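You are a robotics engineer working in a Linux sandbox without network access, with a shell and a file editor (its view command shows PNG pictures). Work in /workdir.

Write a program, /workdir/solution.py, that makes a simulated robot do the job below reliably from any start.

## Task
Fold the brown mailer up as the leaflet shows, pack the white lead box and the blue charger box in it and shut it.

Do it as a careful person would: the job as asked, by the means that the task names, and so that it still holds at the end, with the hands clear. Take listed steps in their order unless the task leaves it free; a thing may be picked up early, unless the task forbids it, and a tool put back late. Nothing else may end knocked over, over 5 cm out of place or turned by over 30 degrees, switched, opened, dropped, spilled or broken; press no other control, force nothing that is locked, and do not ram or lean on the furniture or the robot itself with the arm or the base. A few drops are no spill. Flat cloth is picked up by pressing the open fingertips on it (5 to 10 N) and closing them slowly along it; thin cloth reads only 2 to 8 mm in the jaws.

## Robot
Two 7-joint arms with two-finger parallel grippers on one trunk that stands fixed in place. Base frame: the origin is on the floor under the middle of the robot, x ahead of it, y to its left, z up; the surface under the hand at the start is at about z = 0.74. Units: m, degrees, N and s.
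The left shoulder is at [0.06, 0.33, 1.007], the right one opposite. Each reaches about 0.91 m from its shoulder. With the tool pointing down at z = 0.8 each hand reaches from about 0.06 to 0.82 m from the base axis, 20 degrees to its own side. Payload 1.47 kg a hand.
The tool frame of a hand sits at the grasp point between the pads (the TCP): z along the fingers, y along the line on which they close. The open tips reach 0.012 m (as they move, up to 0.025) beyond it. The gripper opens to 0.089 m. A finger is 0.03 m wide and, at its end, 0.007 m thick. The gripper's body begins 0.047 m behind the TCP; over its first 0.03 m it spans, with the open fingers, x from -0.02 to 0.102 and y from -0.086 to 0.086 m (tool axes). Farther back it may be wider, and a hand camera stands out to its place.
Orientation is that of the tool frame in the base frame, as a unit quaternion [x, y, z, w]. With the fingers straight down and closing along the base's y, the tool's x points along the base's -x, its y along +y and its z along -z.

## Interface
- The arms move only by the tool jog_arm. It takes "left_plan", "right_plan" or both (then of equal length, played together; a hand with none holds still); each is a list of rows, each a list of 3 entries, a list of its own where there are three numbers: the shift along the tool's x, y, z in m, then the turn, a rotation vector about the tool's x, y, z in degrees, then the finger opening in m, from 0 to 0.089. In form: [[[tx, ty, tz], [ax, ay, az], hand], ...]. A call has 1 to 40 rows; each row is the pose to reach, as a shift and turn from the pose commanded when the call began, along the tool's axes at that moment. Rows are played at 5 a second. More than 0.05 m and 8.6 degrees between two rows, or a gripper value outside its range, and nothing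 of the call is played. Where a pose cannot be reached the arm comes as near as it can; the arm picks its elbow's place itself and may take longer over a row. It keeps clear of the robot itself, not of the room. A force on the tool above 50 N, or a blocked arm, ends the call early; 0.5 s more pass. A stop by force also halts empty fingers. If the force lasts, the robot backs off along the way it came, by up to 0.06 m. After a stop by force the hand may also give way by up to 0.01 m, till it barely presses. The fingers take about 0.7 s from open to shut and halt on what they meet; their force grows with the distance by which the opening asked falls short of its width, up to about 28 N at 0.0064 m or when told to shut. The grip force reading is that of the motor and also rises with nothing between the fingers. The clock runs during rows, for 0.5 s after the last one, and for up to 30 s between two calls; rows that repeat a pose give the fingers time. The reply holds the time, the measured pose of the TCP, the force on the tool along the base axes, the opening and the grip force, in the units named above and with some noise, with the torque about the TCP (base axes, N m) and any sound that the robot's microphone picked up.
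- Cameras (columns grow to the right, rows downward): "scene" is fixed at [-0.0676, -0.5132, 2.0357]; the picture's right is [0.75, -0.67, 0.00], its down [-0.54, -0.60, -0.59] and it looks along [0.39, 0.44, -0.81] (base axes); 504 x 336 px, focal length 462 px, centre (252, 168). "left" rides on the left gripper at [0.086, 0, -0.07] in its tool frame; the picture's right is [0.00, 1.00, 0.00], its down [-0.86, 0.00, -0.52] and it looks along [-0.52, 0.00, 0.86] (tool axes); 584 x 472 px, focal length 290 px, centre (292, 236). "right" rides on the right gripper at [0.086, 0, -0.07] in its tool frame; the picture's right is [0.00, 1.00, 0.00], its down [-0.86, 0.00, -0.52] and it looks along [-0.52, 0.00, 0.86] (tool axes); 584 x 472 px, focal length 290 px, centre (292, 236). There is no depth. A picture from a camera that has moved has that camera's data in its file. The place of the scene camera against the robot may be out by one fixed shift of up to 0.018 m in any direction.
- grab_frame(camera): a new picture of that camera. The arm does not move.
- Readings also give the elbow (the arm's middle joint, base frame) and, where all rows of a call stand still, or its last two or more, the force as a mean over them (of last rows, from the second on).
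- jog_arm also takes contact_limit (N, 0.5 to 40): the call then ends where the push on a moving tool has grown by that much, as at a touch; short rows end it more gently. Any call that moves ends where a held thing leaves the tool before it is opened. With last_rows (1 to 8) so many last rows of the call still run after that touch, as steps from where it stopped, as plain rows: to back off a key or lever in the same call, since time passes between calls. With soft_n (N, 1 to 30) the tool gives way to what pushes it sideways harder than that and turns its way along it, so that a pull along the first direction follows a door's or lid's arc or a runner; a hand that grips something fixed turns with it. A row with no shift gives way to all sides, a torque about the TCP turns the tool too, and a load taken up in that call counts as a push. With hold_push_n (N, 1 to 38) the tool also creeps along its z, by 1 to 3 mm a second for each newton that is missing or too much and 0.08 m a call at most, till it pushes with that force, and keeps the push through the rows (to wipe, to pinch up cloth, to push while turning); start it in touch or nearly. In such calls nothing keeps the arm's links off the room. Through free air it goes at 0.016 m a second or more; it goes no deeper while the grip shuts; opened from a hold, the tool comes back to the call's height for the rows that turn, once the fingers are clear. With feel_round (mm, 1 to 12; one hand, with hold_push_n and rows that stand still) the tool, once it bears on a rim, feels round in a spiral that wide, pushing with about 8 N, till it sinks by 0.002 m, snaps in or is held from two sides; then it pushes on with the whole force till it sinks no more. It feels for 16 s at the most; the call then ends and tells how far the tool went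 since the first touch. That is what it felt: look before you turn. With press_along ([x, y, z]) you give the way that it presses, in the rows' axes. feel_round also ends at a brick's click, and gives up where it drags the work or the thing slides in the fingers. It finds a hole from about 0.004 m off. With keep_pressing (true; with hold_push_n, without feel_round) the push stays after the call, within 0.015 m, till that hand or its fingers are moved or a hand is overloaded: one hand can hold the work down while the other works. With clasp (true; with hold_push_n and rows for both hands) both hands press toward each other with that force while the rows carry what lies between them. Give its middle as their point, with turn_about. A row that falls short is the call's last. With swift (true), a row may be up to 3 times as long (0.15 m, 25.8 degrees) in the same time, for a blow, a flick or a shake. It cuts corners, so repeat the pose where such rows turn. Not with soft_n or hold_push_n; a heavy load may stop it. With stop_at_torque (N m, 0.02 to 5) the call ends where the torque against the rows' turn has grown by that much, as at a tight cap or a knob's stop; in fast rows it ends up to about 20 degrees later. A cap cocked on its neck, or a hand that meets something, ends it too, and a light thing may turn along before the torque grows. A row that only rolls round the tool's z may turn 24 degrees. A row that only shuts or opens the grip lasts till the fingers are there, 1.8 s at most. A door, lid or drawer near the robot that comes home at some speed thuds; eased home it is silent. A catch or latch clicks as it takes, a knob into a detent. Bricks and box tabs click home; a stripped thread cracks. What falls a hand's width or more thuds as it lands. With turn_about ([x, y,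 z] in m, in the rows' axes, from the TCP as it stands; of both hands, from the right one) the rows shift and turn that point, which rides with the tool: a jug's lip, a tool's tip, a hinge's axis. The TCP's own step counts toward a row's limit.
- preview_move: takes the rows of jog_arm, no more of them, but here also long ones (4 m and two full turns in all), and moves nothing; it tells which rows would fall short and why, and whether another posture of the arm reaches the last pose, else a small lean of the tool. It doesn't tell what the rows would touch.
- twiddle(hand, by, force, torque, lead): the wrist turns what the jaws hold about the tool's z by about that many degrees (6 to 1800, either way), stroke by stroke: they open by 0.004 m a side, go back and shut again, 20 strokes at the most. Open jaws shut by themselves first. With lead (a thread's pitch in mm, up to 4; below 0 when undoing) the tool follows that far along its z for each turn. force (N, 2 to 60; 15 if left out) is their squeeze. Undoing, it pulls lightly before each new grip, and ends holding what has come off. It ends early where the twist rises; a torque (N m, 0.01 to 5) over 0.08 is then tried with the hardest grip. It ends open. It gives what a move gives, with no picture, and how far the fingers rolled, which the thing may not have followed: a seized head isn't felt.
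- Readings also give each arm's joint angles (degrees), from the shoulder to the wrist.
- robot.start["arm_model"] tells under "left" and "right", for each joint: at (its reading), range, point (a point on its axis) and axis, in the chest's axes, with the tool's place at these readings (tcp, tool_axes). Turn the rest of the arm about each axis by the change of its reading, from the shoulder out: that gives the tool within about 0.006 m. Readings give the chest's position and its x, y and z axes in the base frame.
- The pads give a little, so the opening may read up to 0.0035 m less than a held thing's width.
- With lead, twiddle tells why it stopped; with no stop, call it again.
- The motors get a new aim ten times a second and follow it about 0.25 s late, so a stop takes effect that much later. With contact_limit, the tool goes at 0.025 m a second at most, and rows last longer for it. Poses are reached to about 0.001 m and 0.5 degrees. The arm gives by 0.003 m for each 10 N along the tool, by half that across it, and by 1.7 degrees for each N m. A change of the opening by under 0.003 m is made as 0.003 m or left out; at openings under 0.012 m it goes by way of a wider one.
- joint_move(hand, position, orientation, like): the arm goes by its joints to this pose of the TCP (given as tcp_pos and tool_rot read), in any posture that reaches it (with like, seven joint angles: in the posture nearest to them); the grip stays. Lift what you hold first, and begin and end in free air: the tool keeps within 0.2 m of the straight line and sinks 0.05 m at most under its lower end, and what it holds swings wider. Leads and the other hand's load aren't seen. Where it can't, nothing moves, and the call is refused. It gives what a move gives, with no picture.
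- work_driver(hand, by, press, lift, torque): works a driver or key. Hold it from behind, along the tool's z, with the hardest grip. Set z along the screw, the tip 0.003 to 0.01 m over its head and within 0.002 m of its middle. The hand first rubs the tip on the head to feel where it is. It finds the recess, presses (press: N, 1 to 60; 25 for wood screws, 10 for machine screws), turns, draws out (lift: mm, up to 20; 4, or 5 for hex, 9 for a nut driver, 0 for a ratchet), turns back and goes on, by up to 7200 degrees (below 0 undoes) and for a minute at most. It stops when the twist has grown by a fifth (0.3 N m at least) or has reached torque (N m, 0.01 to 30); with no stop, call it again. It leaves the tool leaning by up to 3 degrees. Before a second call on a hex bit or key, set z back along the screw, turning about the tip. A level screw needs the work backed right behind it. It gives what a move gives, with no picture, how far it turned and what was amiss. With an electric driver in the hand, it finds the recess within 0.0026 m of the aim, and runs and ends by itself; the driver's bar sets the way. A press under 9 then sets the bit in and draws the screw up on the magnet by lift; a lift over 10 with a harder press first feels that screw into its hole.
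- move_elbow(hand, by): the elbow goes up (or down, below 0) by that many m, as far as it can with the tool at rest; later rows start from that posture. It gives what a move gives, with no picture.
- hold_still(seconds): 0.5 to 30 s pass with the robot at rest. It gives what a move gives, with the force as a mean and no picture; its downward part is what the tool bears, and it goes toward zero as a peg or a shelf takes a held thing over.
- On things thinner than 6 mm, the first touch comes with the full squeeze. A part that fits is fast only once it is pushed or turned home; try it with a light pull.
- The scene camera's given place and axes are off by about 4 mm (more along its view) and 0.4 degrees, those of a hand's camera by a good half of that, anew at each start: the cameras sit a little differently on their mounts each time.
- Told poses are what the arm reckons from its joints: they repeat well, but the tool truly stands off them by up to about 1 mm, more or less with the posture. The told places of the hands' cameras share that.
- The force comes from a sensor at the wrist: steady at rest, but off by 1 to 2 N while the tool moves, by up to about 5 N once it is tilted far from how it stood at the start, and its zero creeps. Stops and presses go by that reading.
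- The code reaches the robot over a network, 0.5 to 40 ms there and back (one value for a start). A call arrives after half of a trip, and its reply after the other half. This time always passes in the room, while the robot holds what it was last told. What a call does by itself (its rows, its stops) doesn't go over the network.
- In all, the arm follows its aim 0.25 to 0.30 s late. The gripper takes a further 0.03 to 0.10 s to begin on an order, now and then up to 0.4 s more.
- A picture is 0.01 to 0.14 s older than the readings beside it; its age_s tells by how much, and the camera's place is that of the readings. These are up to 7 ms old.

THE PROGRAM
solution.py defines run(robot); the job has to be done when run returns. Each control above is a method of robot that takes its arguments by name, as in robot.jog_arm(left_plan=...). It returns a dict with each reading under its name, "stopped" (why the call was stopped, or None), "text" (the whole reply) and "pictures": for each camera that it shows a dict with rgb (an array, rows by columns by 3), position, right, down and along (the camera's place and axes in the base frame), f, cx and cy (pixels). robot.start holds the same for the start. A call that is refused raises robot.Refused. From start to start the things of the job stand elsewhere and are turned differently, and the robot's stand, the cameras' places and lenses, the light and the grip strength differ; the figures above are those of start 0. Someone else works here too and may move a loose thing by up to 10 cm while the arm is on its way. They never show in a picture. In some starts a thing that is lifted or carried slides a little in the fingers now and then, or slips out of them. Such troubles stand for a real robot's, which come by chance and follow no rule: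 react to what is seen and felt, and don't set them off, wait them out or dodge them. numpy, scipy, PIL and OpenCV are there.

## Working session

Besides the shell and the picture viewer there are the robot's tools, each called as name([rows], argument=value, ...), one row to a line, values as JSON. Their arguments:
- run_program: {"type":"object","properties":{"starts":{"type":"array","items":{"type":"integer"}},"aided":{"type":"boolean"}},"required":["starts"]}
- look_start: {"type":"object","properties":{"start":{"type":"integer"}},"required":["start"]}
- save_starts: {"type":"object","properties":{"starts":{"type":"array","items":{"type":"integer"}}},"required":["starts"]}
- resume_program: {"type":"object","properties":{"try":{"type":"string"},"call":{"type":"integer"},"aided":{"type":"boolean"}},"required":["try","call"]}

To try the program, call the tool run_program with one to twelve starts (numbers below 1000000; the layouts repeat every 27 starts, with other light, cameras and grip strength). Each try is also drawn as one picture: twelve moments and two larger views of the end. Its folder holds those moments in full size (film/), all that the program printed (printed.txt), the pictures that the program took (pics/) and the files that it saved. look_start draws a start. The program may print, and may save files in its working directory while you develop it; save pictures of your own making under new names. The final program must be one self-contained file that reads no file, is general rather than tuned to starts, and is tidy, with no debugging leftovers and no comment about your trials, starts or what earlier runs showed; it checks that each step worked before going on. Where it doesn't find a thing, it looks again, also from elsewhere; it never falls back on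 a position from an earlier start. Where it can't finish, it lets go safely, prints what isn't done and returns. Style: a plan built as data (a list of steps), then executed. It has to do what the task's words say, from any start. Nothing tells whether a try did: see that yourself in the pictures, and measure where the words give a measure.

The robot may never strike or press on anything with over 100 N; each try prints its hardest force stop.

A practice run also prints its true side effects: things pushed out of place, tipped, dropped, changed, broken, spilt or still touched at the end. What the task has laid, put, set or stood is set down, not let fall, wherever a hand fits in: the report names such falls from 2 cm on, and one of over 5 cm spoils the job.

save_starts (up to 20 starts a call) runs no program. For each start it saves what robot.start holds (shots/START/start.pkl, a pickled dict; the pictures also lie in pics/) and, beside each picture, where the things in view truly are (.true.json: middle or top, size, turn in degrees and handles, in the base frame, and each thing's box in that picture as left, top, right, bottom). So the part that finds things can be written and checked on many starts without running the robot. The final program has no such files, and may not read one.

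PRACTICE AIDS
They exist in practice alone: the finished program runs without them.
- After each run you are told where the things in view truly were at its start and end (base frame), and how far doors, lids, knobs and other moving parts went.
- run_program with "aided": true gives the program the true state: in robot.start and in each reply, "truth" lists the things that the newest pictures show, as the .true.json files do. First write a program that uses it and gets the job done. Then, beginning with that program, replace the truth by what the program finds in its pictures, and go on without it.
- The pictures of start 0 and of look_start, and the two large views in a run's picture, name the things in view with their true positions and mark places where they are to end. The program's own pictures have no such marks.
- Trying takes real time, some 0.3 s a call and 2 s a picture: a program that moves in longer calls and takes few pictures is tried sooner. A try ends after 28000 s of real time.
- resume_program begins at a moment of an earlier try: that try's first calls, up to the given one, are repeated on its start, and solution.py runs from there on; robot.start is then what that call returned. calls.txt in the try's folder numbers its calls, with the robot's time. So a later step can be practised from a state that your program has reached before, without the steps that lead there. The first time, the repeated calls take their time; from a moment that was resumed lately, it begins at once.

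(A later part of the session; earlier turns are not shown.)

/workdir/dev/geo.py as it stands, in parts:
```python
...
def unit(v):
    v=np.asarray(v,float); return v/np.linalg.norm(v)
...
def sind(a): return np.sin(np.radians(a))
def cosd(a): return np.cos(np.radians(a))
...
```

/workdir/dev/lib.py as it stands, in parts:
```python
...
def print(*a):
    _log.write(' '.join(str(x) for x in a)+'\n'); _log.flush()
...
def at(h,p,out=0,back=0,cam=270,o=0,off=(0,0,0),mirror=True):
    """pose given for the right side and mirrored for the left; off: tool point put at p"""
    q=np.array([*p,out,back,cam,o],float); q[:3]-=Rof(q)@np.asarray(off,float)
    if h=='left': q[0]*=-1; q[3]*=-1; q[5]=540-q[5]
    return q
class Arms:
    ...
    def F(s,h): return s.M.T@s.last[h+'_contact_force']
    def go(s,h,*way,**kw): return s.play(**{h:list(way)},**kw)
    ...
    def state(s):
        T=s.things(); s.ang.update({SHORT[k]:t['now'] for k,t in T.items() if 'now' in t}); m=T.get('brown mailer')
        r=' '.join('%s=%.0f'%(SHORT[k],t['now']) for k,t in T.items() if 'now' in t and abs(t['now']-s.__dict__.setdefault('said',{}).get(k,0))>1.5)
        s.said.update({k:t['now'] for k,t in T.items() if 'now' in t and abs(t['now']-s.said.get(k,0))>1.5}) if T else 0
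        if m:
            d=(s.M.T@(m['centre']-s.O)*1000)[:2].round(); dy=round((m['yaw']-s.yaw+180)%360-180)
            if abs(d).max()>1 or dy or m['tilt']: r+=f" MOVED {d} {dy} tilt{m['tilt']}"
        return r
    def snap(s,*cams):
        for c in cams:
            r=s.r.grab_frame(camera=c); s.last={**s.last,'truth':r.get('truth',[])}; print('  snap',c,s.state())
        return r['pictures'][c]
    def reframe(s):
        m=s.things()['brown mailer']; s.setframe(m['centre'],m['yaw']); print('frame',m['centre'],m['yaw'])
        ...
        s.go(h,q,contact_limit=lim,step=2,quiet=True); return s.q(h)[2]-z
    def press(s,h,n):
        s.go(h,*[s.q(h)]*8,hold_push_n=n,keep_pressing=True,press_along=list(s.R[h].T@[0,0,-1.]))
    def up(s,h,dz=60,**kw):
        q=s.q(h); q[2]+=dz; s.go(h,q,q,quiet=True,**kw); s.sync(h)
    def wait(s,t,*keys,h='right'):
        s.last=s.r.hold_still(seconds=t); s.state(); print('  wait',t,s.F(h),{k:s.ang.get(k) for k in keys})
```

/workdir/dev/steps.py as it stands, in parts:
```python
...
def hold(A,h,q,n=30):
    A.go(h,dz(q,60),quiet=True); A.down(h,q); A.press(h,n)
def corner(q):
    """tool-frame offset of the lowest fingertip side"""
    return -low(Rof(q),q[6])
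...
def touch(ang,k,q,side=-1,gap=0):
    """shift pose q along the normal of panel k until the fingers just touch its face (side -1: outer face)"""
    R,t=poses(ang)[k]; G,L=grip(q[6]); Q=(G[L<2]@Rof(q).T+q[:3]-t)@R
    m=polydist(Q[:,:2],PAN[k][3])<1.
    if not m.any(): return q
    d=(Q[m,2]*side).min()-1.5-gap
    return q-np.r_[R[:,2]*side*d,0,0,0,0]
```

```bash
cd /workdir; python3 - <<'E'
s=open('dev/lib.py').read()
a=s.index("    def press(s,h,n):"); b=s.index("    def up(")
s=s[:a]+'''    def press(s,h,n,want=(0,0)):
        """want: sideways force to put on the card"""
        kw=dict(hold_push_n=n,keep_pressing=True,press_along=list(s.R[h].T@[0,0,-1.]))
        d=s.M.T@(np.array([.06,-SG[h]*.33,0])-s.p[h]*[1,1,0]); d=unit(d)[:2]*n*.4+1.1*np.array(want); q=s.q(h)
        s.go(h,*[q+np.r_[d*min(1,t/6),0,0,0,0,0] for t in range(1,10)],**kw)
        d=1.0*(s.F(h)[:2]+want)
        if np.linalg.norm(d)>2.5: q=s.q(h)+np.r_[d,0,0,0,0,0]; s.go(h,q,q,q,**kw)
'''+s[b:]
s=s.replace("""        s.last=s.r.hold_still(seconds=t); s.state(); print('  wait',t,s.F(h),{k:s.ang.get(k) for k in keys})""","""        s.last=s.r.hold_still(seconds=t); s.state(); print('  wait',t,s.F(h),*[f'{k}={s.ang.get(k)}' for k in keys])""")
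open('dev/lib.py','w').write(s)
E
cat > dev/ex.py <<'E'
from steps import *
def run(robot):
    A=Arms(robot); A.snap('scene'); A.reframe(); A.O[2]=.74
    hold(A,'left',at('left',(10,35,0),out=25,back=10,cam=150))
    A.reframe(); A.O[2]=.74
    def pose(v,z):
        q=at('right',(60,v,z),out=15,cam=180,off=(0,6,0)); q[2]+=corner(q); return q
    def arc(b,od,below): return pose(-59-(65-od)*cosd(b),max(-3,65*sind(b)-below))
    A.go('right',arc(0,-8,3)+[0,0,60,0,0,0,0],arc(0,-8,3),quiet=True)
    A.go('right',arc(0,10,3),*[arc(b,10,3) for b in range(3,31,3)],step=4); A.wait(.5,'front')
    A.go('right',arc(30,-10,0),arc(0,-10,0),quiet=True); A.wait(.5,'front')
    def push(b):
        if b<60: return arc(b,6,12)
        q=pose(-59-52*cosd(b),52*sind(b)-4); return touch({'front':b},'front',touch({'front':b},'front',q))
    def cycle(a,t):
        A.go('right',*[push(b) for b in np.arange(a%10+10,a+.1,10)],push(a)); A.wait(.5,'front')
        if t: A.wait(2,'front');A.wait(5,'front'); A.wait(t,'front')
        A.go('right',*[push(b) for b in np.arange(a,9,-10)],quiet=True); A.wait(.5,'front')
    A.go('right',push(5),step=5)
    cycle(85,0); cycle(85,0); cycle(85,0); cycle(85,20)
    for a in (120,140,150,160): cycle(a,0)
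    cycle(160,20)
E
```

```text
(no output)
```

resume_program(try="014_start0", call=8, aided=true)

```text
start 0: the program ran to its end; ended at 168 s after 54 calls; force stops 0; side effects: mailer is still touched; mailer front is still touched; picture: runs/018_start0/film.png
truly, at the start (base frame, m): brown mailer middle [0.494, 0.072, 0.741], turned -79.0 degrees; white lead box middle [0.563, 0.469, 0.749], turned 119.0 degrees; brown mailer inside top [0.498, 0.073, 0.743], turned -79.0 degrees; blue charger box middle [0.595, -0.254, 0.751], turned 138.0 degrees; brown mailer left inner wall middle [0.455, 0.27, 0.741], turned to 0.0 degrees (shut 90.0, open 0.0); brown mailer left wall top middle [0.461, 0.236, 0.741], turned to 0.0 degrees (shut 90.0, open 0.0); brown mailer left outer wall middle [0.468, 0.2, 0.741], turned to -0.0 degrees (shut 90.0, open 0.0); brown mailer left back ear middle [0.559, 0.208, 0.741], turned to 0.0 degrees (shut 90.0, open 0.0); brown mailer left front ear middle [0.382, 0.173, 0.741], turned to -0.0 degrees (shut 90.0, open 0.0); brown mailer left lid wing middle [0.651, 0.216, 0.741], turned to 0.0 degrees (shut 90.0, open 0.0); brown mailer back wall middle [0.584, 0.09, 0.741], turned to -0.0 degrees (shut 90.0, open 0.0); brown mailer front wall middle [0.404, 0.054, 0.741], turned to 0.0 degrees (shut 90.0, open 0.0); brown mailer lid middle [0.672, 0.107, 0.741], turned to -0.0 degrees (shut 90.0, open 0.0); brown mailer tuck flap middle [0.756, 0.124, 0.741], turned to -0.0 degrees (shut 90.0, open 0.0); brown mailer right back ear middle [0.606, -0.03, 0.741], turned to 0.0 degrees (shut 90.0, open 0.0); brown mailer right outer wall middle [0.519, -0.057, 0.741], turned to -0.0 degrees (shut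 90.0, open 0.0)
truly, at the end (base frame, m): brown mailer middle [0.46, 0.013, 0.741], turned -85.0 degrees; white lead box middle [0.563, 0.469, 0.749], turned 119.0 degrees; brown mailer inside top [0.464, 0.013, 0.743], turned -85.0 degrees; blue charger box middle [0.595, -0.254, 0.751], turned 138.0 degrees; brown mailer back wall middle [0.552, 0.021, 0.742], turned to 0.0 degrees (shut 90.0, open 0.0); brown mailer front wall middle [0.369, 0.004, 0.741], turned to -0.0 degrees (shut 90.0, open 0.0); brown mailer right front ear middle [0.382, -0.116, 0.742], turned to 0.0 degrees (shut 90.0, open 0.0); brown mailer left back ear middle [0.539, 0.142, 0.742], turned to 0.1 degrees (shut 90.0, open 0.0); brown mailer left outer wall middle [0.448, 0.143, 0.742], turned to 0.0 degrees (shut 90.0, open 0.0); brown mailer lid middle [0.641, 0.03, 0.742], turned to -0.0 degrees (shut 90.0, open 0.0); brown mailer right outer wall middle [0.473, -0.118, 0.742], turned to 0.0 degrees (shut 90.0, open 0.0); brown mailer right back ear middle [0.561, -0.1, 0.742], turned to 0.0 degrees (shut 90.0, open 0.0); brown mailer left wall top middle [0.445, 0.179, 0.742], turned to 0.1 degrees (shut 90.0, open 0.0); brown mailer left front ear middle [0.359, 0.125, 0.742], turned to 0.0 degrees (shut 90.0, open 0.0); brown mailer right wall top middle [0.476, -0.153, 0.742], turned to 0.1 degrees (shut 90.0, open 0.0); brown mailer left lid wing middle [0.631, 0.14, 0.742], turned to 0.0 degrees (shut 90.0, open 0.0)
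truly, parts that move: brown mailer left inner wall turns from 90 (shut) to 0 (open) degrees: 0 at the start, 0 to 0 on the way, 0 at the end; brown mailer left wall top turns from 90 (shut) to 0 (open) degrees: 0 at the start, 0 to 0.1 on the way, 0.1 at the end; brown mailer left outer wall turns from 90 (shut) to 0 (open) degrees: -0 at the start, -0 to -0 on the way, 0 at the end; brown mailer left back ear turns from 90 (shut) to 0 (open) degrees: 0 at the start, 0 to 0.1 on the way, 0.1 at the end; brown mailer left front ear turns from 90 (shut) to 0 (open) degrees: -0 at the start, -0 to -0 on the way, 0 at the end; brown mailer left lid wing turns from 90 (shut) to 0 (open) degrees: 0 at the start, 0 to 0 on the way, 0 at the end; brown mailer back wall turns from 90 (shut) to 0 (open) degrees: -0 at the start, -0 to -0 on the way, 0 at the end; brown mailer front wall turns from 90 (shut) to 0 (open) degrees: 0 at the start, 0 to 0.8 on the way, -0 at the end
```

```bash
cd /workdir; dev/L | cut -c1-170
```

```text
/workdir/runs/018_start0/
  snap scene  MOVED [-14. 456.] 3 tilt0
frame [0.456, 0.014, 0.742] -87.0
t24  l[-9.5 35.1  7.5] e[ 7.2  9.6 -1.4] F[ 5.1  2.8 30.8] o0   
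t25  l[-9.4 35.3  7.3] e[-4.9 -2.7 -0.2] F[-2.5 -1.6 31.1] o0   
frame [0.456, 0.014, 0.741] -87.0
t32  r[  60.3 -112.4   33.6] e[0.3 0.2 0.2] F[ 0.3 -0.2  0.3] o0 |l F[-3.  1. 30.]    MOVED [1. 3.] 2 tilt0
  wait 0.5 [ 0.1 -0.3  0.3] front=0.0
  wait 0.5 [ 0.4 -0.4  0.3] front=0.0
t36  r[  60.  -125.3    0.7] e[ 0.  -1.5 -0.2] F[ 0.2 -2.9  0.9] o0 |l F[-3.  1. 29.]    MOVED [1. 3.] 2 tilt0
t39  r[ 59.9 -78.9  50.9] e[-0.1 -0.2  0. ] F[ 0.2 -0.6  0.4] o0 |l F[-3.  1. 29.]    MOVED [1. 4.] 2 tilt0
  wait 0.5 [ 0.3 -0.4  0.5] front=0.0
  wait 0.5 [ 0.3 -0.2  0.5] front=0.0
t45  r[ 59.9 -78.3  51.4] e[-0.1  0.4  0.5] F[ 0.3 -0.5  0.3] o0 |l F[-3.  1. 30.]    MOVED [1. 4.] 2 tilt0
  wait 0.5 [ 0.3 -0.1  0.2] front=0.0
  wait 0.5 [ 0.3 -0.3  0.5] front=0.0
t52  r[ 60.6 -78.5  51.2] e[0.6 0.3 0.3] F[ 0.2 -0.2  0.6] o0 |l F[-3.  1. 30.]    MOVED [1. 4.] 2 tilt0
  wait 0.5 [ 0.3 -0.3  0.4] front=0.0
  wait 0.5 [ 0.4 -0.1  0.7] front=0.0
t58  r[ 60.4 -78.8  51.4] e[ 0.4 -0.1  0.5] F[ 0.5 -0.3  0.5] o0 |l F[-3.  1. 30.]    MOVED [1. 4.] 2 tilt0
  wait 0.5 [ 0.5 -0.3  0.4] front=0.0
  wait 2 [ 0.6 -0.2  0.5] front=0.0
  wait 5 [ 0.5 -0.3  0.5] front=0.0
  wait 20 [ 0.3 -0.4  0.5] front=0.0
  wait 0.5 [ 0.4 -0.4  0.4] front=0.0
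t94  r[ 60.3 -43.   47.2] e[ 0.3 -0.3  0.2] F[ 0.3 -0.6  0.5] o0 |l F[-2.  1. 30.]    MOVED [1. 4.] 2 tilt0
  wait 0.5 [ 0.2 -0.4  0.4] front=0.8
  wait 0.5 [-0.5 -2.8  1.5] front=-0.0
t103  r[ 59.5 -28.9  37.6] e[-0.5 -0.1 -0.1] F[ 0.4 -0.3  0.4] o0 |l F[-3.  1. 30.]    MOVED [1. 4.] 2 tilt0
  wait 0.5 [ 0.5 -0.6  0.6] front=-0.0
  wait 0.5 [ 0.2 -3.   0.4] front=-0.0
t112  r[ 59.5 -23.1  31.3] e[-0.5 -0.   0. ] F[ 0.1 -0.3  0.5] o0 |l F[-2.  1. 29.]    MOVED [1. 4.] 2 tilt0
  wait 0.5 [ 0.2 -0.4  0.5] front=0.2
  wait 0.5 [ 0.8 -2.8  0.1] front=0.0
t122  r[ 60.2 -18.5  24.6] e[ 0.2 -0.   0.7] F[ 0.3 -0.3  0.7] o0 |l F[-2.  1. 29.]    MOVED [1. 4.] 2 tilt0
  wait 0.5 [ 0.1 -0.2  0.6] front=0.0
  wait 0.5 [ 1.5 -3.3  1.3] front=-0.0
t133  r[ 59.2 -17.7  24.3] e[-0.8  0.7  0.4] F[ 0.2 -0.   0.5] o0 |l F[-2.  2. 29.]    MOVED [1. 4.] 2 tilt0
  wait 0.5 [ 0.4 -0.3  0.3] front=0.0
  wait 2 [ 0.1 -0.1  0.4] front=0.0
  wait 5 [ 0.2 -0.1  0.4] front=0.0
  wait 20 [ 0.3 -0.   0.4] front=0.0
  wait 0.5 [ 0.1 -1.2  0.6] front=-0.0
```

```bash
cd /workdir; sed -n 1,8p runs/018_start0/calls.txt; sed -n 9,16p runs/018_start0/calls.txt; cat > dev/ex.py <<'E'
from steps import *
def run(robot):
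    A=Arms(robot); A.snap('scene'); A.reframe(); A.O[2]=.74
    def pose(v,z):
        q=at('right',(25,v,z),out=20,cam=180,off=(0,6,0)); q[2]+=corner(q); return q
    def arc(b,od,below): return pose(-59-(65-od)*cosd(b),max(-4,65*sind(b)-below))
    A.go('right',arc(0,-8,4)+[0,0,60,0,0,0,0],arc(0,-8,4),quiet=True)
    for od in (0,4,8,10): A.go('right',arc(0,od,4),step=3)
    for b in range(4,31,4): A.go('right',arc(b,10,4)); print(A.ang['front'])
    A.snap('right')
E
```

```text
1 0.1 s grab_frame
2 3.6 s joint_move
3 7.3 s joint_move
4 7.3 s grab_frame
5 10.5 s jog_arm
6 12.1 s jog_arm
7 15.1 s jog_arm
8 16.0 s jog_arm
9 16.1 s grab_frame
10 18.4 s jog_arm
11 19.4 s jog_arm
12 21.2 s jog_arm
13 23.6 s jog_arm
14 24.8 s jog_arm
15 28.4 s jog_arm
16 32.0 s jog_arm
```

resume_program(try="018_start0", call=14, aided=true)

```text
start 0: the program ran to its end; ended at 38 s after 14 calls; force stops 0; side effects: mailer is still touched; mailer front is still touched; picture: runs/019_start0/film.png
truly, at the start (base frame, m): brown mailer middle [0.494, 0.072, 0.741], turned -79.0 degrees; white lead box middle [0.563, 0.469, 0.749], turned 119.0 degrees; brown mailer inside top [0.498, 0.073, 0.743], turned -79.0 degrees; blue charger box middle [0.595, -0.254, 0.751], turned 138.0 degrees; brown mailer left inner wall middle [0.455, 0.27, 0.741], turned to 0.0 degrees (shut 90.0, open 0.0); brown mailer left wall top middle [0.461, 0.236, 0.741], turned to 0.0 degrees (shut 90.0, open 0.0); brown mailer left outer wall middle [0.468, 0.2, 0.741], turned to -0.0 degrees (shut 90.0, open 0.0); brown mailer left back ear middle [0.559, 0.208, 0.741], turned to 0.0 degrees (shut 90.0, open 0.0); brown mailer left front ear middle [0.382, 0.173, 0.741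], turned to -0.0 degrees (shut 90.0, open 0.0); brown mailer left lid wing middle [0.651, 0.216, 0.741], turned to 0.0 degrees (shut 90.0, open 0.0); brown mailer back wall middle [0.584, 0.09, 0.741], turned to -0.0 degrees (shut 90.0, open 0.0); brown mailer front wall middle [0.404, 0.054, 0.741], turned to 0.0 degrees (shut 90.0, open 0.0); brown mailer lid middle [0.672, 0.107, 0.741], turned to -0.0 degrees (shut 90.0, open 0.0); brown mailer tuck flap middle [0.756, 0.124, 0.741], turned to -0.0 degrees (shut 90.0, open 0.0); brown mailer right back ear middle [0.606, -0.03, 0.741], turned to 0.0 degrees (shut 90.0, open 0.0); brown mailer right outer wall middle [0.519, -0.057, 0.741], turned to -0.0 degrees (shut 90.0, open 0.0)
truly, at the end (base frame, m): brown mailer middle [0.458, 0.014, 0.741], turned -86.0 degrees; brown mailer inside top [0.462, 0.014, 0.743], turned -86.0 degrees; blue charger box middle [0.595, -0.254, 0.751], turned 138.0 degrees; brown mailer front wall middle [0.37, 0.007, 0.755], turned to 24.3 degrees (shut 90.0, open 0.0); brown mailer back wall middle [0.55, 0.02, 0.742], turned to 0.0 degrees (shut 90.0, open 0.0); brown mailer right front ear middle [0.38, -0.114, 0.754], turned to 0.0 degrees (shut 90.0, open 0.0); brown mailer left back ear middle [0.54, 0.141, 0.742], turned to 0.0 degrees (shut 90.0, open 0.0); brown mailer left outer wall middle [0.449, 0.144, 0.742], turned to 0.0 degrees (shut 90.0, open 0.0); brown mailer lid middle [0.639, 0.027, 0.742], turned to -0.0 degrees (shut 90.0, open 0.0); brown mailer right back ear middle [0.557, -0.101, 0.742], turned to 0.0 degrees (shut 90.0, open 0.0); brown mailer left wall top middle [0.446, 0.18, 0.742], turned to 0.1 degrees (shut 90.0, open 0.0); brown mailer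 right outer wall middle [0.468, -0.117, 0.742], turned to 0.0 degrees (shut 90.0, open 0.0); brown mailer left front ear middle [0.362, 0.128, 0.754], turned to 0.0 degrees (shut 90.0, open 0.0); brown mailer left lid wing middle [0.632, 0.138, 0.742], turned to 0.0 degrees (shut 90.0, open 0.0); brown mailer left inner wall middle [0.444, 0.215, 0.742], turned to -0.0 degrees (shut 90.0, open 0.0); brown mailer right wall top middle [0.471, -0.153, 0.742], turned to 0.1 degrees (shut 90.0, open 0.0)
truly, parts that move: brown mailer left inner wall turns from 90 (shut) to 0 (open) degrees: 0 at the start, 0 to 0 on the way, -0 at the end; brown mailer left wall top turns from 90 (shut) to 0 (open) degrees: 0 at the start, 0 to 0.1 on the way, 0.1 at the end; brown mailer left outer wall turns from 90 (shut) to 0 (open) degrees: -0 at the start, -0 to -0 on the way, 0 at the end; brown mailer left back ear turns from 90 (shut) to 0 (open) degrees: 0 at the start, 0 to 0 on the way, 0 at the end; brown mailer left front ear turns from 90 (shut) to 0 (open) degrees: -0 at the start, -0 to -0 on the way, 0 at the end; brown mailer left lid wing turns from 90 (shut) to 0 (open) degrees: 0 at the start, 0 to 0 on the way, 0 at the end; brown mailer back wall turns from 90 (shut) to 0 (open) degrees: -0 at the start, -0 to -0 on the way, 0 at the end; brown mailer front wall turns from 90 (shut) to 0 (open) degrees: 0 at the start, 0 to 24.3 on the way, 24.3 at the end
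```

```bash
cd /workdir; dev/L | cut -c1-170
```

```text
/workdir/runs/019_start0/
  snap scene  MOVED [-14. 456.] 3 tilt0
frame [0.456, 0.014, 0.741] -87.0
t30  r[  25.7 -130.5    1.2] e[ 0.7 -0.5  0.1] F[ 0.6 -0.7  0.5] o0 |l F[-2. -1. 29.]   
t30  r[  25.5 -129.8    1.3] e[ 0.5 -3.8  0.2] F[ 1.1 -6.6  3.4] o0 |l F[-2. -1. 29.]   
t32  r[  25.5 -129.7    1.3] e[ 0.5 -7.7  0.2] F[  1.3 -11.2   6.1] o0 |l F[-2. -0. 28.]   
t32  r[  25.4 -129.2    1.4] e[ 0.4 -9.2  0.3] F[  1.9 -16.1   9. ] o0 |l F[-1. -0. 28.]   
t33  r[  26.7 -126.8    2.2] e[ 1.7 -6.9 -3.5] F[  2.3 -10.8  -0.3] o0 |l F[-2.  0. 29.]    MOVED [0. 2.] 1 tilt0
0.8
t34  r[  26.9 -126.9    6.6] e[ 1.9 -7.5 -3.6] F[ 2.5 -8.8 -0.5] o0 |l F[-3.  0. 30.]   front=5 MOVED [0. 2.] 1 tilt0
4.8
t35  r[  26.7 -126.5   10.6] e[ 1.7 -7.7 -4.1] F[  2.6 -10.4  -0.8] o0 |l F[-3.  0. 30.]   front=8 MOVED [0. 2.] 1 tilt0
8.3
t35  r[  26.9 -125.6   15. ] e[ 1.9 -7.7 -4.1] F[  2.2 -10.3  -0.8] o0 |l F[-3.  0. 30.]   front=12 MOVED [0. 2.] 1 tilt0
12.3
t36  r[  27.  -124.8   19.1] e[ 2.  -8.1 -4.3] F[  2.  -10.6  -1.6] o0 |l F[-3.  0. 30.]   front=16 MOVED [0. 2.] 1 tilt0
15.8
t37  r[  26.9 -122.7   23.9] e[ 1.9 -7.4 -3.7] F[ 2.  -9.3 -0.9] o0 |l F[-3.  0. 30.]   front=20 MOVED [0. 2.] 1 tilt0
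20.5
t38  r[  26.9 -121.1   27.8] e[ 1.9 -7.5 -3.9] F[ 2.6 -9.5 -0.4] o0 |l F[-3.  0. 30.]   front=24 MOVED [0. 2.] 1 tilt0
24.3
  snap right  MOVED [0. 2.] 1 tilt0
```

```bash
cd /workdir; cat > dev/ex.py <<'E'
from steps import *
def run(robot):
    A=Arms(robot); A.snap('scene'); A.reframe(); A.O[2]=.74
    def pose(v,z):
        q=at('right',(45,v,z),out=20,cam=180,off=(0,6,0)); q[2]+=corner(q); return q
    def arc(b,od,below): return pose(-59-(65-od)*cosd(b),max(-3,65*sind(b)-below))
    A.go('right',A.q('right')-[0,15,0,0,0,0,0],arc(0,-10,5),quiet=True); A.wait(.5,'front')
    def push(b):
        if b<60: return arc(b,5,12)
        q=pose(-59-52*cosd(b),52*sind(b)-4); return touch({'front':b},'front',touch({'front':b},'front',q))
    def cycle(a,t):
        A.go('right',*[push(b) for b in np.arange(a%10+10,a+.1,10)],push(a),quiet=True); A.wait(.5,'front')
        if A.ang['front']<40: raise RuntimeError
        if t: A.wait(2,'front');A.wait(5,'front'); A.wait(t,'front')
        A.go('right',*[push(b) for b in np.arange(a,9,-10)],quiet=True); A.wait(.5,'front'); print('')
    A.go('right',push(5),step=5)
    cycle(85,0); cycle(85,0); cycle(85,0); cycle(85,20)
    for a in (120,140,150,160): cycle(a,0)
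    cycle(160,20)
E
```

```text
(no output)
```

resume_program(try="019_start0", call=28, aided=true)

```text
start 0: the program ran to its end; ended at 170 s after 46 calls; force stops 1, the hardest at 50 N; side effects: mailer is still touched; picture: runs/020_start0/film.png
truly, at the start (base frame, m): brown mailer middle [0.494, 0.072, 0.741], turned -79.0 degrees; white lead box middle [0.563, 0.469, 0.749], turned 119.0 degrees; brown mailer inside top [0.498, 0.073, 0.743], turned -79.0 degrees; blue charger box middle [0.595, -0.254, 0.751], turned 138.0 degrees; brown mailer left inner wall middle [0.455, 0.27, 0.741], turned to 0.0 degrees (shut 90.0, open 0.0); brown mailer left wall top middle [0.461, 0.236, 0.741], turned to 0.0 degrees (shut 90.0, open 0.0); brown mailer left outer wall middle [0.468, 0.2, 0.741], turned to -0.0 degrees (shut 90.0, open 0.0); brown mailer left back ear middle [0.559, 0.208, 0.741], turned to 0.0 degrees (shut 90.0, open 0.0); brown mailer left front ear middle [0.382, 0.173, 0.741], turned to -0.0 degrees (shut 90.0, open 0.0); brown mailer left lid wing middle [0.651, 0.216, 0.741], turned to 0.0 degrees (shut 90.0, open 0.0); brown mailer back wall middle [0.584, 0.09, 0.741], turned to -0.0 degrees (shut 90.0, open 0.0); brown mailer front wall middle [0.404, 0.054, 0.741], turned to 0.0 degrees (shut 90.0, open 0.0); brown mailer lid middle [0.672, 0.107, 0.741], turned to -0.0 degrees (shut 90.0, open 0.0); brown mailer tuck flap middle [0.756, 0.124, 0.741], turned to -0.0 degrees (shut 90.0, open 0.0); brown mailer right back ear middle [0.606, -0.03, 0.741], turned to 0.0 degrees (shut 90.0, open 0.0); brown mailer right outer wall middle [0.519, -0.057, 0.741], turned to -0.0 degrees (shut 90.0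, open 0.0)
truly, at the end (base frame, m): brown mailer middle [0.462, 0.014, 0.741], turned -85.0 degrees; brown mailer inside top [0.466, 0.014, 0.743], turned -85.0 degrees; blue charger box middle [0.595, -0.254, 0.751], turned 138.0 degrees; brown mailer back wall middle [0.553, 0.022, 0.741], turned to -0.0 degrees (shut 90.0, open 0.0); brown mailer front wall middle [0.394, 0.007, 0.773], turned to 74.5 degrees (shut 90.0, open 0.0); brown mailer right front ear middle [0.4, -0.113, 0.77], turned to -14.3 degrees (shut 90.0, open 0.0); brown mailer left back ear middle [0.54, 0.143, 0.742], turned to 0.1 degrees (shut 90.0, open 0.0); brown mailer left outer wall middle [0.449, 0.144, 0.742], turned to 0.2 degrees (shut 90.0, open 0.0); brown mailer right outer wall middle [0.474, -0.117, 0.742], turned to 0.3 degrees (shut 90.0, open 0.0); brown mailer left front ear middle [0.377, 0.127, 0.77], turned to -14.3 degrees (shut 90.0, open 0.0); brown mailer lid middle [0.642, 0.031, 0.742], turned to 0.0 degrees (shut 90.0, open 0.0); brown mailer left wall top middle [0.446, 0.18, 0.742], turned to 0.1 degrees (shut 90.0, open 0.0); brown mailer right back ear middle [0.563, -0.098, 0.742], turned to 0.0 degrees (shut 90.0, open 0.0); brown mailer right wall top middle [0.477, -0.152, 0.742], turned to 0.1 degrees (shut 90.0, open 0.0); brown mailer left lid wing middle [0.632, 0.142, 0.742], turned to 0.0 degrees (shut 90.0, open 0.0); brown mailer left inner wall middle [0.443, 0.215, 0.742], turned to -0.0 degrees (shut 90.0, open 0.0)
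truly, parts that move: brown mailer left inner wall turns from 90 (shut) to 0 (open) degrees: 0 at the start, 0 to 0 on the way, -0 at the end; brown mailer left wall top turns from 90 (shut) to 0 (open) degrees: 0 at the start, 0 to 0.1 on the way, 0.1 at the end; brown mailer left outer wall turns from 90 (shut) to 0 (open) degrees: -0 at the start, -0 to 0.2 on the way, 0.2 at the end; brown mailer left back ear turns from 90 (shut) to 0 (open) degrees: 0 at the start, 0 to 0.1 on the way, 0.1 at the end; brown mailer left front ear turns from 90 (shut) to 0 (open) degrees: -0 at the start, -36.4 to -0 on the way, -14.3 at the end; brown mailer left lid wing turns from 90 (shut) to 0 (open) degrees: 0 at the start, 0 to 0 on the way, 0 at the end; brown mailer back wall turns from 90 (shut) to 0 (open) degrees: -0 at the start, -0 to -0 on the way, -0 at the end; brown mailer front wall turns from 90 (shut) to 0 (open) degrees: 0 at the start, 0 to 148.9 on the way, 74.5 at the end
```

```bash
cd /workdir; dev/L | cut -c1-170
```

```text
/workdir/runs/020_start0/
  snap scene front=24 MOVED [-14. 458.] 4 tilt0
frame [0.458, 0.014, 0.741] -86.0
  wait 0.5 [ 0.3 -0.5  0.4] front=6.0
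t41  r[  44.6 -126.5    2.8] e[-0.4 -1.8  0.7] F[  2.6 -12.8   2.5] o0 |l F[-3.  2. 29.]   front=3 MOVED [0. 3.] 1 tilt0
  wait 0.5 [ 0.5 -4.7  7.1] front=80.4
  wait 0.5 [  2.6 -13.3   5.5] front=14.1

  wait 0.5 [-0.6 -4.3  5.9] front=79.9
  wait 0.5 [  2.7 -13.5   5.6] front=14.1

  wait 0.5 [-1.  -4.3  6.2] front=80.1
  wait 0.5 [  1.8 -12.9   5.7] front=14.9

  wait 0.5 [-0.8 -4.8  7.1] front=80.1
  wait 2 [-1.  -4.5  7.2] front=80.2
  wait 5 [-0.8 -4.4  6.9] front=80.3
  wait 20 [-0.7 -4.2  6.8] front=80.3
  wait 0.5 [  2.4 -13.4   5.7] front=14.7

  wait 0.5 [-1.2 -2.9  2.7] front=115.9
  wait 0.5 [  3.  -11.8   4.1] front=9.3

  wait 0.5 [-1.4 -3.3  2.2] front=133.8
  wait 0.5 [  2.7 -11.2   3.9] front=9.3

  wait 0.5 [-1.3 -5.3  5.8] front=139.8
  wait 0.5 [  1.8 -11.4   3.6] front=8.9

  wait 0.5 [ 0.6 -9.4 10.4] front=147.4
  wait 0.5 [  2.3 -10.3   3.6] front=9.2

  wait 0.5 [ 0.3 -9.   9.8] front=147.5
  wait 2 [ 0.  -8.3  8.9] front=148.0
  wait 5 [-0.2 -7.3  8. ] front=148.6
  wait 20 [-0.2 -6.5  7.4] front=148.9
t169  r[ 44.7 -94.2  52.6] e[-0.3 29.9 48.1] F[ 0.1 -1.  -0.3] o0 |l F[-0. -1.  4.] touch ['stopped in row 14 (left hand): the force on the tool passed its limit at 50 N 
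  wait 0.5 [ 0.7 -0.4  0.7] front=74.5
```

```bash
cd /workdir; cat > dev/ex.py <<'E'
from steps import *
def run(robot):
    A=Arms(robot); A.snap('scene'); A.reframe(); A.O[2]=.74
    def pose(v,z):
        q=at('right',(50,v,z),out=20,cam=270,off=(-15,0,0)); q[2]+=corner(q); return q
    def arc(b,od,below): return pose(-59-(65-od)*cosd(b),max(-3,65*sind(b)-below))
    A.go('right',A.q('right')-[0,25,0,0,0,0,0],quiet=True); A.wait(.5,'front'); A.wait(10,'front')
    A.go('right',arc(0,-12,-20),arc(0,-12,5),quiet=True)
    def push(b):
        if b<75: return arc(b,2,14)
        q=pose(-59-55*cosd(b),55*sind(b)); return touch({'front':b},'front',touch({'front':b},'front',q))
    def cycle(a,t,b0):
        A.go('right',arc(b0,-10,14),*[push(b) for b in np.arange(b0,a+.1,10)],push(a),quiet=True); A.wait(.5,'front')
        if A.ang['front']<40: raise RuntimeError
        for x in t: A.wait(x,'front')
        A.go('right',*[push(b) for b in np.arange(a,79,-10)],pose(-135,50),quiet=True); A.wait(.5,'front'); print('')
    A.go('right',arc(0,6,5),arc(10,6,14),arc(20,5,14),step=5)
    cycle(80,(),30); cycle(80,(),20); cycle(80,(4,),20); cycle(80,(2,4,8,16),20)
    cycle(130,(),30); cycle(130,(4,),30); cycle(130,(2,4,8,16),30); A.wait(30,'front')
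E
```

```text
(no output)
```

resume_program(try="019_start0", call=28, aided=true)

```text
start 0: the program crashed; ended at 60 s after 8 calls; force stops 0; side effects: mailer is still touched; picture: runs/021_start0/film.png
truly, at the start (base frame, m): brown mailer middle [0.494, 0.072, 0.741], turned -79.0 degrees; white lead box middle [0.563, 0.469, 0.749], turned 119.0 degrees; brown mailer inside top [0.498, 0.073, 0.743], turned -79.0 degrees; blue charger box middle [0.595, -0.254, 0.751], turned 138.0 degrees; brown mailer left inner wall middle [0.455, 0.27, 0.741], turned to 0.0 degrees (shut 90.0, open 0.0); brown mailer left wall top middle [0.461, 0.236, 0.741], turned to 0.0 degrees (shut 90.0, open 0.0); brown mailer left outer wall middle [0.468, 0.2, 0.741], turned to -0.0 degrees (shut 90.0, open 0.0); brown mailer left back ear middle [0.559, 0.208, 0.741], turned to 0.0 degrees (shut 90.0, open 0.0); brown mailer left front ear middle [0.382, 0.173, 0.741], turned to -0.0 degrees (shut 90.0, open 0.0); brown mailer left lid wing middle [0.651, 0.216, 0.741], turned to 0.0 degrees (shut 90.0, open 0.0); brown mailer back wall middle [0.584, 0.09, 0.741], turned to -0.0 degrees (shut 90.0, open 0.0); brown mailer front wall middle [0.404, 0.054, 0.741], turned to 0.0 degrees (shut 90.0, open 0.0); brown mailer lid middle [0.672, 0.107, 0.741], turned to -0.0 degrees (shut 90.0, open 0.0); brown mailer tuck flap middle [0.756, 0.124, 0.741], turned to -0.0 degrees (shut 90.0, open 0.0); brown mailer right back ear middle [0.606, -0.03, 0.741], turned to 0.0 degrees (shut 90.0, open 0.0); brown mailer right outer wall middle [0.519, -0.057, 0.741], turned to -0.0 degrees (shut 90.0, open 0.0)
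truly, at the end (base frame, m): brown mailer middle [0.462, 0.014, 0.741], turned -85.0 degrees; white lead box middle [0.563, 0.469, 0.749], turned 119.0 degrees; brown mailer inside top [0.466, 0.015, 0.743], turned -85.0 degrees; blue charger box middle [0.595, -0.254, 0.751], turned 138.0 degrees; brown mailer back wall middle [0.553, 0.023, 0.742], turned to 0.0 degrees (shut 90.0, open 0.0); brown mailer front wall middle [0.371, 0.006, 0.745], turned to 6.9 degrees (shut 90.0, open 0.0); brown mailer right front ear middle [0.384, -0.115, 0.745], turned to 0.0 degrees (shut 90.0, open 0.0); brown mailer left back ear middle [0.54, 0.143, 0.742], turned to 0.1 degrees (shut 90.0, open 0.0); brown mailer left outer wall middle [0.45, 0.145, 0.742], turned to 0.0 degrees (shut 90.0, open 0.0); brown mailer right outer wall middle [0.474, -0.116, 0.742], turned to 0.0 degrees (shut 90.0, open 0.0); brown mailer lid middle [0.643, 0.031, 0.742], turned to -0.0 degrees (shut 90.0, open 0.0); brown mailer left wall top middle [0.446, 0.18, 0.742], turned to 0.1 degrees (shut 90.0, open 0.0); brown mailer right back ear middle [0.563, -0.098, 0.742], turned to 0.0 degrees (shut 90.0, open 0.0); brown mailer right wall top middle [0.478, -0.152, 0.742], turned to 0.1 degrees (shut 90.0, open 0.0); brown mailer left front ear middle [0.361, 0.126, 0.745], turned to 0.0 degrees (shut 90.0, open 0.0); brown mailer left lid wing middle [0.633, 0.142, 0.742], turned to 0.0 degrees (shut 90.0, open 0.0)
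truly, parts that move: brown mailer left inner wall turns from 90 (shut) to 0 (open) degrees: 0 at the start, 0 to 0 on the way, -0 at the end; brown mailer left wall top turns from 90 (shut) to 0 (open) degrees: 0 at the start, 0 to 0.1 on the way, 0.1 at the end; brown mailer left outer wall turns from 90 (shut) to 0 (open) degrees: -0 at the start, -0 to -0 on the way, 0 at the end; brown mailer left back ear turns from 90 (shut) to 0 (open) degrees: 0 at the start, 0 to 0.1 on the way, 0.1 at the end; brown mailer left front ear turns from 90 (shut) to 0 (open) degrees: -0 at the start, -0 to -0 on the way, 0 at the end; brown mailer left lid wing turns from 90 (shut) to 0 (open) degrees: 0 at the start, 0 to 0 on the way, 0 at the end; brown mailer back wall turns from 90 (shut) to 0 (open) degrees: -0 at the start, -0 to -0 on the way, 0 at the end; brown mailer front wall turns from 90 (shut) to 0 (open) degrees: 0 at the start, 0 to 24.3 on the way, 6.9 at the end
Traceback (most recent call last):
  File "/workdir/dev/ex.py", line 18, in run
    cycle(80,(),30); cycle(80,(),20); cycle(80,(4,),20); cycle(80,(2,4,8,16),20)
    ~~~~~^^^^^^^^^^
  File "/workdir/dev/ex.py", line 14, in cycle
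    if A.ang['front']<40: raise RuntimeError
                          ^^^^^^^^^^^^^^^^^^
RuntimeError
```

```bash
cd /workdir; dev/L | cut -c1-170
```

```text
/workdir/runs/021_start0/
  snap scene front=24 MOVED [-14. 458.] 4 tilt0
frame [0.458, 0.014, 0.741] -86.0
  wait 0.5 [ 0.4 -0.5  0.6] front=5.9
  wait 10 [ 0.4 -0.5  0.6] front=5.9
t57  r[  49.3 -131.6   11. ] e[-0.7 -1.2  0.8] F[  2.9 -12.5   1.4] o0 |l F[-3.  2. 29.]   front=14 MOVED [0. 4.] 1 tilt0
  wait 0.5 [ 0.4 -0.4  0.7] front=6.9
```

```bash
cd /workdir; python3 - <<'E'
s=open('dev/ex.py').read()
s=s.replace("A.go('right',arc(b0,-10,14),*[","A.go('right',*([arc(b0,-10,14)] if b0 else []),*[").replace("np.arange(b0,a+.1,10)","np.arange(b0 or 20,a+.1,10)").replace("cycle(80,(),30); cycle(80,(),20)","cycle(80,(),0); cycle(80,(),20)").replace("arc(0,6,5),arc(10,6,14),arc(20,5,14)","arc(0,4,5),arc(10,4,10),arc(20,4,10)").replace(" A.wait(10,'front')\n","\n")
open('dev/ex.py','w').write(s)
E
```

```text
(no output)
```

resume_program(try="019_start0", call=28, aided=true)

```text
start 0: the program ran to its end; ended at 195 s after 44 calls; force stops 0; side effects: mailer is still touched; picture: runs/022_start0/film.png
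truly, at the start (base frame, m): brown mailer middle [0.494, 0.072, 0.741], turned -79.0 degrees; white lead box middle [0.563, 0.469, 0.749], turned 119.0 degrees; brown mailer inside top [0.498, 0.073, 0.743], turned -79.0 degrees; blue charger box middle [0.595, -0.254, 0.751], turned 138.0 degrees; brown mailer left inner wall middle [0.455, 0.27, 0.741], turned to 0.0 degrees (shut 90.0, open 0.0); brown mailer left wall top middle [0.461, 0.236, 0.741], turned to 0.0 degrees (shut 90.0, open 0.0); brown mailer left outer wall middle [0.468, 0.2, 0.741], turned to -0.0 degrees (shut 90.0, open 0.0); brown mailer left back ear middle [0.559, 0.208, 0.741], turned to 0.0 degrees (shut 90.0, open 0.0); brown mailer left front ear middle [0.382, 0.173, 0.741], turned to -0.0 degrees (shut 90.0, open 0.0); brown mailer left lid wing middle [0.651, 0.216, 0.741], turned to 0.0 degrees (shut 90.0, open 0.0); brown mailer back wall middle [0.584, 0.09, 0.741], turned to -0.0 degrees (shut 90.0, open 0.0); brown mailer front wall middle [0.404, 0.054, 0.741], turned to 0.0 degrees (shut 90.0, open 0.0); brown mailer lid middle [0.672, 0.107, 0.741], turned to -0.0 degrees (shut 90.0, open 0.0); brown mailer tuck flap middle [0.756, 0.124, 0.741], turned to -0.0 degrees (shut 90.0, open 0.0); brown mailer right back ear middle [0.606, -0.03, 0.741], turned to 0.0 degrees (shut 90.0, open 0.0); brown mailer right outer wall middle [0.519, -0.057, 0.741], turned to -0.0 degrees (shut 90.0, open 0.0)
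truly, at the end (base frame, m): brown mailer middle [0.463, 0.013, 0.741], turned -84.0 degrees; white lead box middle [0.563, 0.469, 0.749], turned 119.0 degrees; brown mailer inside top [0.467, 0.013, 0.743], turned -84.0 degrees; blue charger box middle [0.595, -0.254, 0.751], turned 138.0 degrees; brown mailer back wall middle [0.554, 0.023, 0.741], turned to 0.0 degrees (shut 90.0, open 0.0); brown mailer front wall middle [0.395, 0.006, 0.773], turned to 74.2 degrees (shut 90.0, open 0.0); brown mailer left back ear middle [0.54, 0.143, 0.742], turned to 0.1 degrees (shut 90.0, open 0.0); brown mailer right front ear middle [0.409, -0.115, 0.772], turned to 0.0 degrees (shut 90.0, open 0.0); brown mailer left outer wall middle [0.449, 0.143, 0.742], turned to 0.0 degrees (shut 90.0, open 0.0); brown mailer left front ear middle [0.383, 0.126, 0.772], turned to 0.0 degrees (shut 90.0, open 0.0); brown mailer lid middle [0.643, 0.032, 0.741], turned to -0.0 degrees (shut 90.0, open 0.0); brown mailer left wall top middle [0.445, 0.179, 0.742], turned to 0.1 degrees (shut 90.0, open 0.0); brown mailer right back ear middle [0.565, -0.098, 0.742], turned to 0.0 degrees (shut 90.0, open 0.0); brown mailer right outer wall middle [0.477, -0.117, 0.742], turned to 0.0 degrees (shut 90.0, open 0.0); brown mailer left lid wing middle [0.632, 0.143, 0.742], turned to 0.0 degrees (shut 90.0, open 0.0); brown mailer left inner wall middle [0.441, 0.214, 0.742], turned to -0.0 degrees (shut 90.0, open 0.0)
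truly, parts that move: brown mailer left inner wall turns from 90 (shut) to 0 (open) degrees: 0 at the start, 0 to 0 on the way, -0 at the end; brown mailer left wall top turns from 90 (shut) to 0 (open) degrees: 0 at the start, 0 to 0.1 on the way, 0.1 at the end; brown mailer left outer wall turns from 90 (shut) to 0 (open) degrees: -0 at the start, -0 to 0.1 on the way, 0 at the end; brown mailer left back ear turns from 90 (shut) to 0 (open) degrees: 0 at the start, 0 to 0.1 on the way, 0.1 at the end; brown mailer left front ear turns from 90 (shut) to 0 (open) degrees: -0 at the start, -0 to -0 on the way, 0 at the end; brown mailer left lid wing turns from 90 (shut) to 0 (open) degrees: 0 at the start, 0 to 0 on the way, 0 at the end; brown mailer back wall turns from 90 (shut) to 0 (open) degrees: -0 at the start, -0 to -0 on the way, 0 at the end; brown mailer front wall turns from 90 (shut) to 0 (open) degrees: 0 at the start, 0 to 126.4 on the way, 74.2 at the end
```

```bash
cd /workdir; dev/L | cut -c1-170
```

```text
/workdir/runs/022_start0/
  snap scene front=24 MOVED [-14. 458.] 4 tilt0
frame [0.458, 0.014, 0.741] -86.0
  wait 0.5 [ 0.4 -0.4  0.6] front=5.9
t46  r[  49.7 -131.5   15. ] e[-0.3 -0.2  0.7] F[  4.  -11.5   0.8] o0 |l F[-3.  2. 29.]   front=17 MOVED [0. 3.] 1 tilt0
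  wait 0.5 [ 0.8 -3.3  0.2] front=77.7
  wait 0.5 [ 0.5 -0.3  0.6] front=39.3

  wait 0.5 [ 0.7 -3.1  0.5] front=79.5
  wait 0.5 [ 0.7 -0.2  0.4] front=42.4

  wait 0.5 [ 0.4 -3.   0.3] front=79.5
  wait 4 [ 0.9 -2.9  0.3] front=79.7
  wait 0.5 [ 0.6 -0.4  0.5] front=45.2

  wait 0.5 [ 0.4 -3.   0.4] front=79.5
  wait 2 [ 0.1 -3.   0.6] front=79.5
  wait 4 [ 0.4 -2.8  0.7] front=79.5
  wait 8 [ 0.7 -3.   0.7] front=79.5
  wait 16 [ 0.8 -2.8  0.5] front=79.5
  wait 0.5 [ 0.3 -0.4  0.5] front=45.3

  wait 0.5 [ 0.6 -3.   1.5] front=126.4
  wait 0.5 [ 0.3 -0.3  0.6] front=67.0

  wait 0.5 [ 0.1 -3.   1.6] front=126.2
  wait 4 [ 0.3 -2.   1.5] front=126.2
  wait 0.5 [ 0.3 -0.3  0.5] front=73.7

  wait 0.5 [ 0.3 -2.5  1.4] front=125.9
  wait 2 [ 0.3 -2.3  1.3] front=125.9
  wait 4 [ 0.4 -2.2  1.6] front=125.9
  wait 8 [ 0.6 -2.   1.4] front=125.9
  wait 16 [ 0.7 -2.2  1.6] front=125.9
  wait 0.5 [ 0.3 -0.4  0.4] front=74.2

  wait 30 [ 0.1 -0.3  0.4] front=74.2
```

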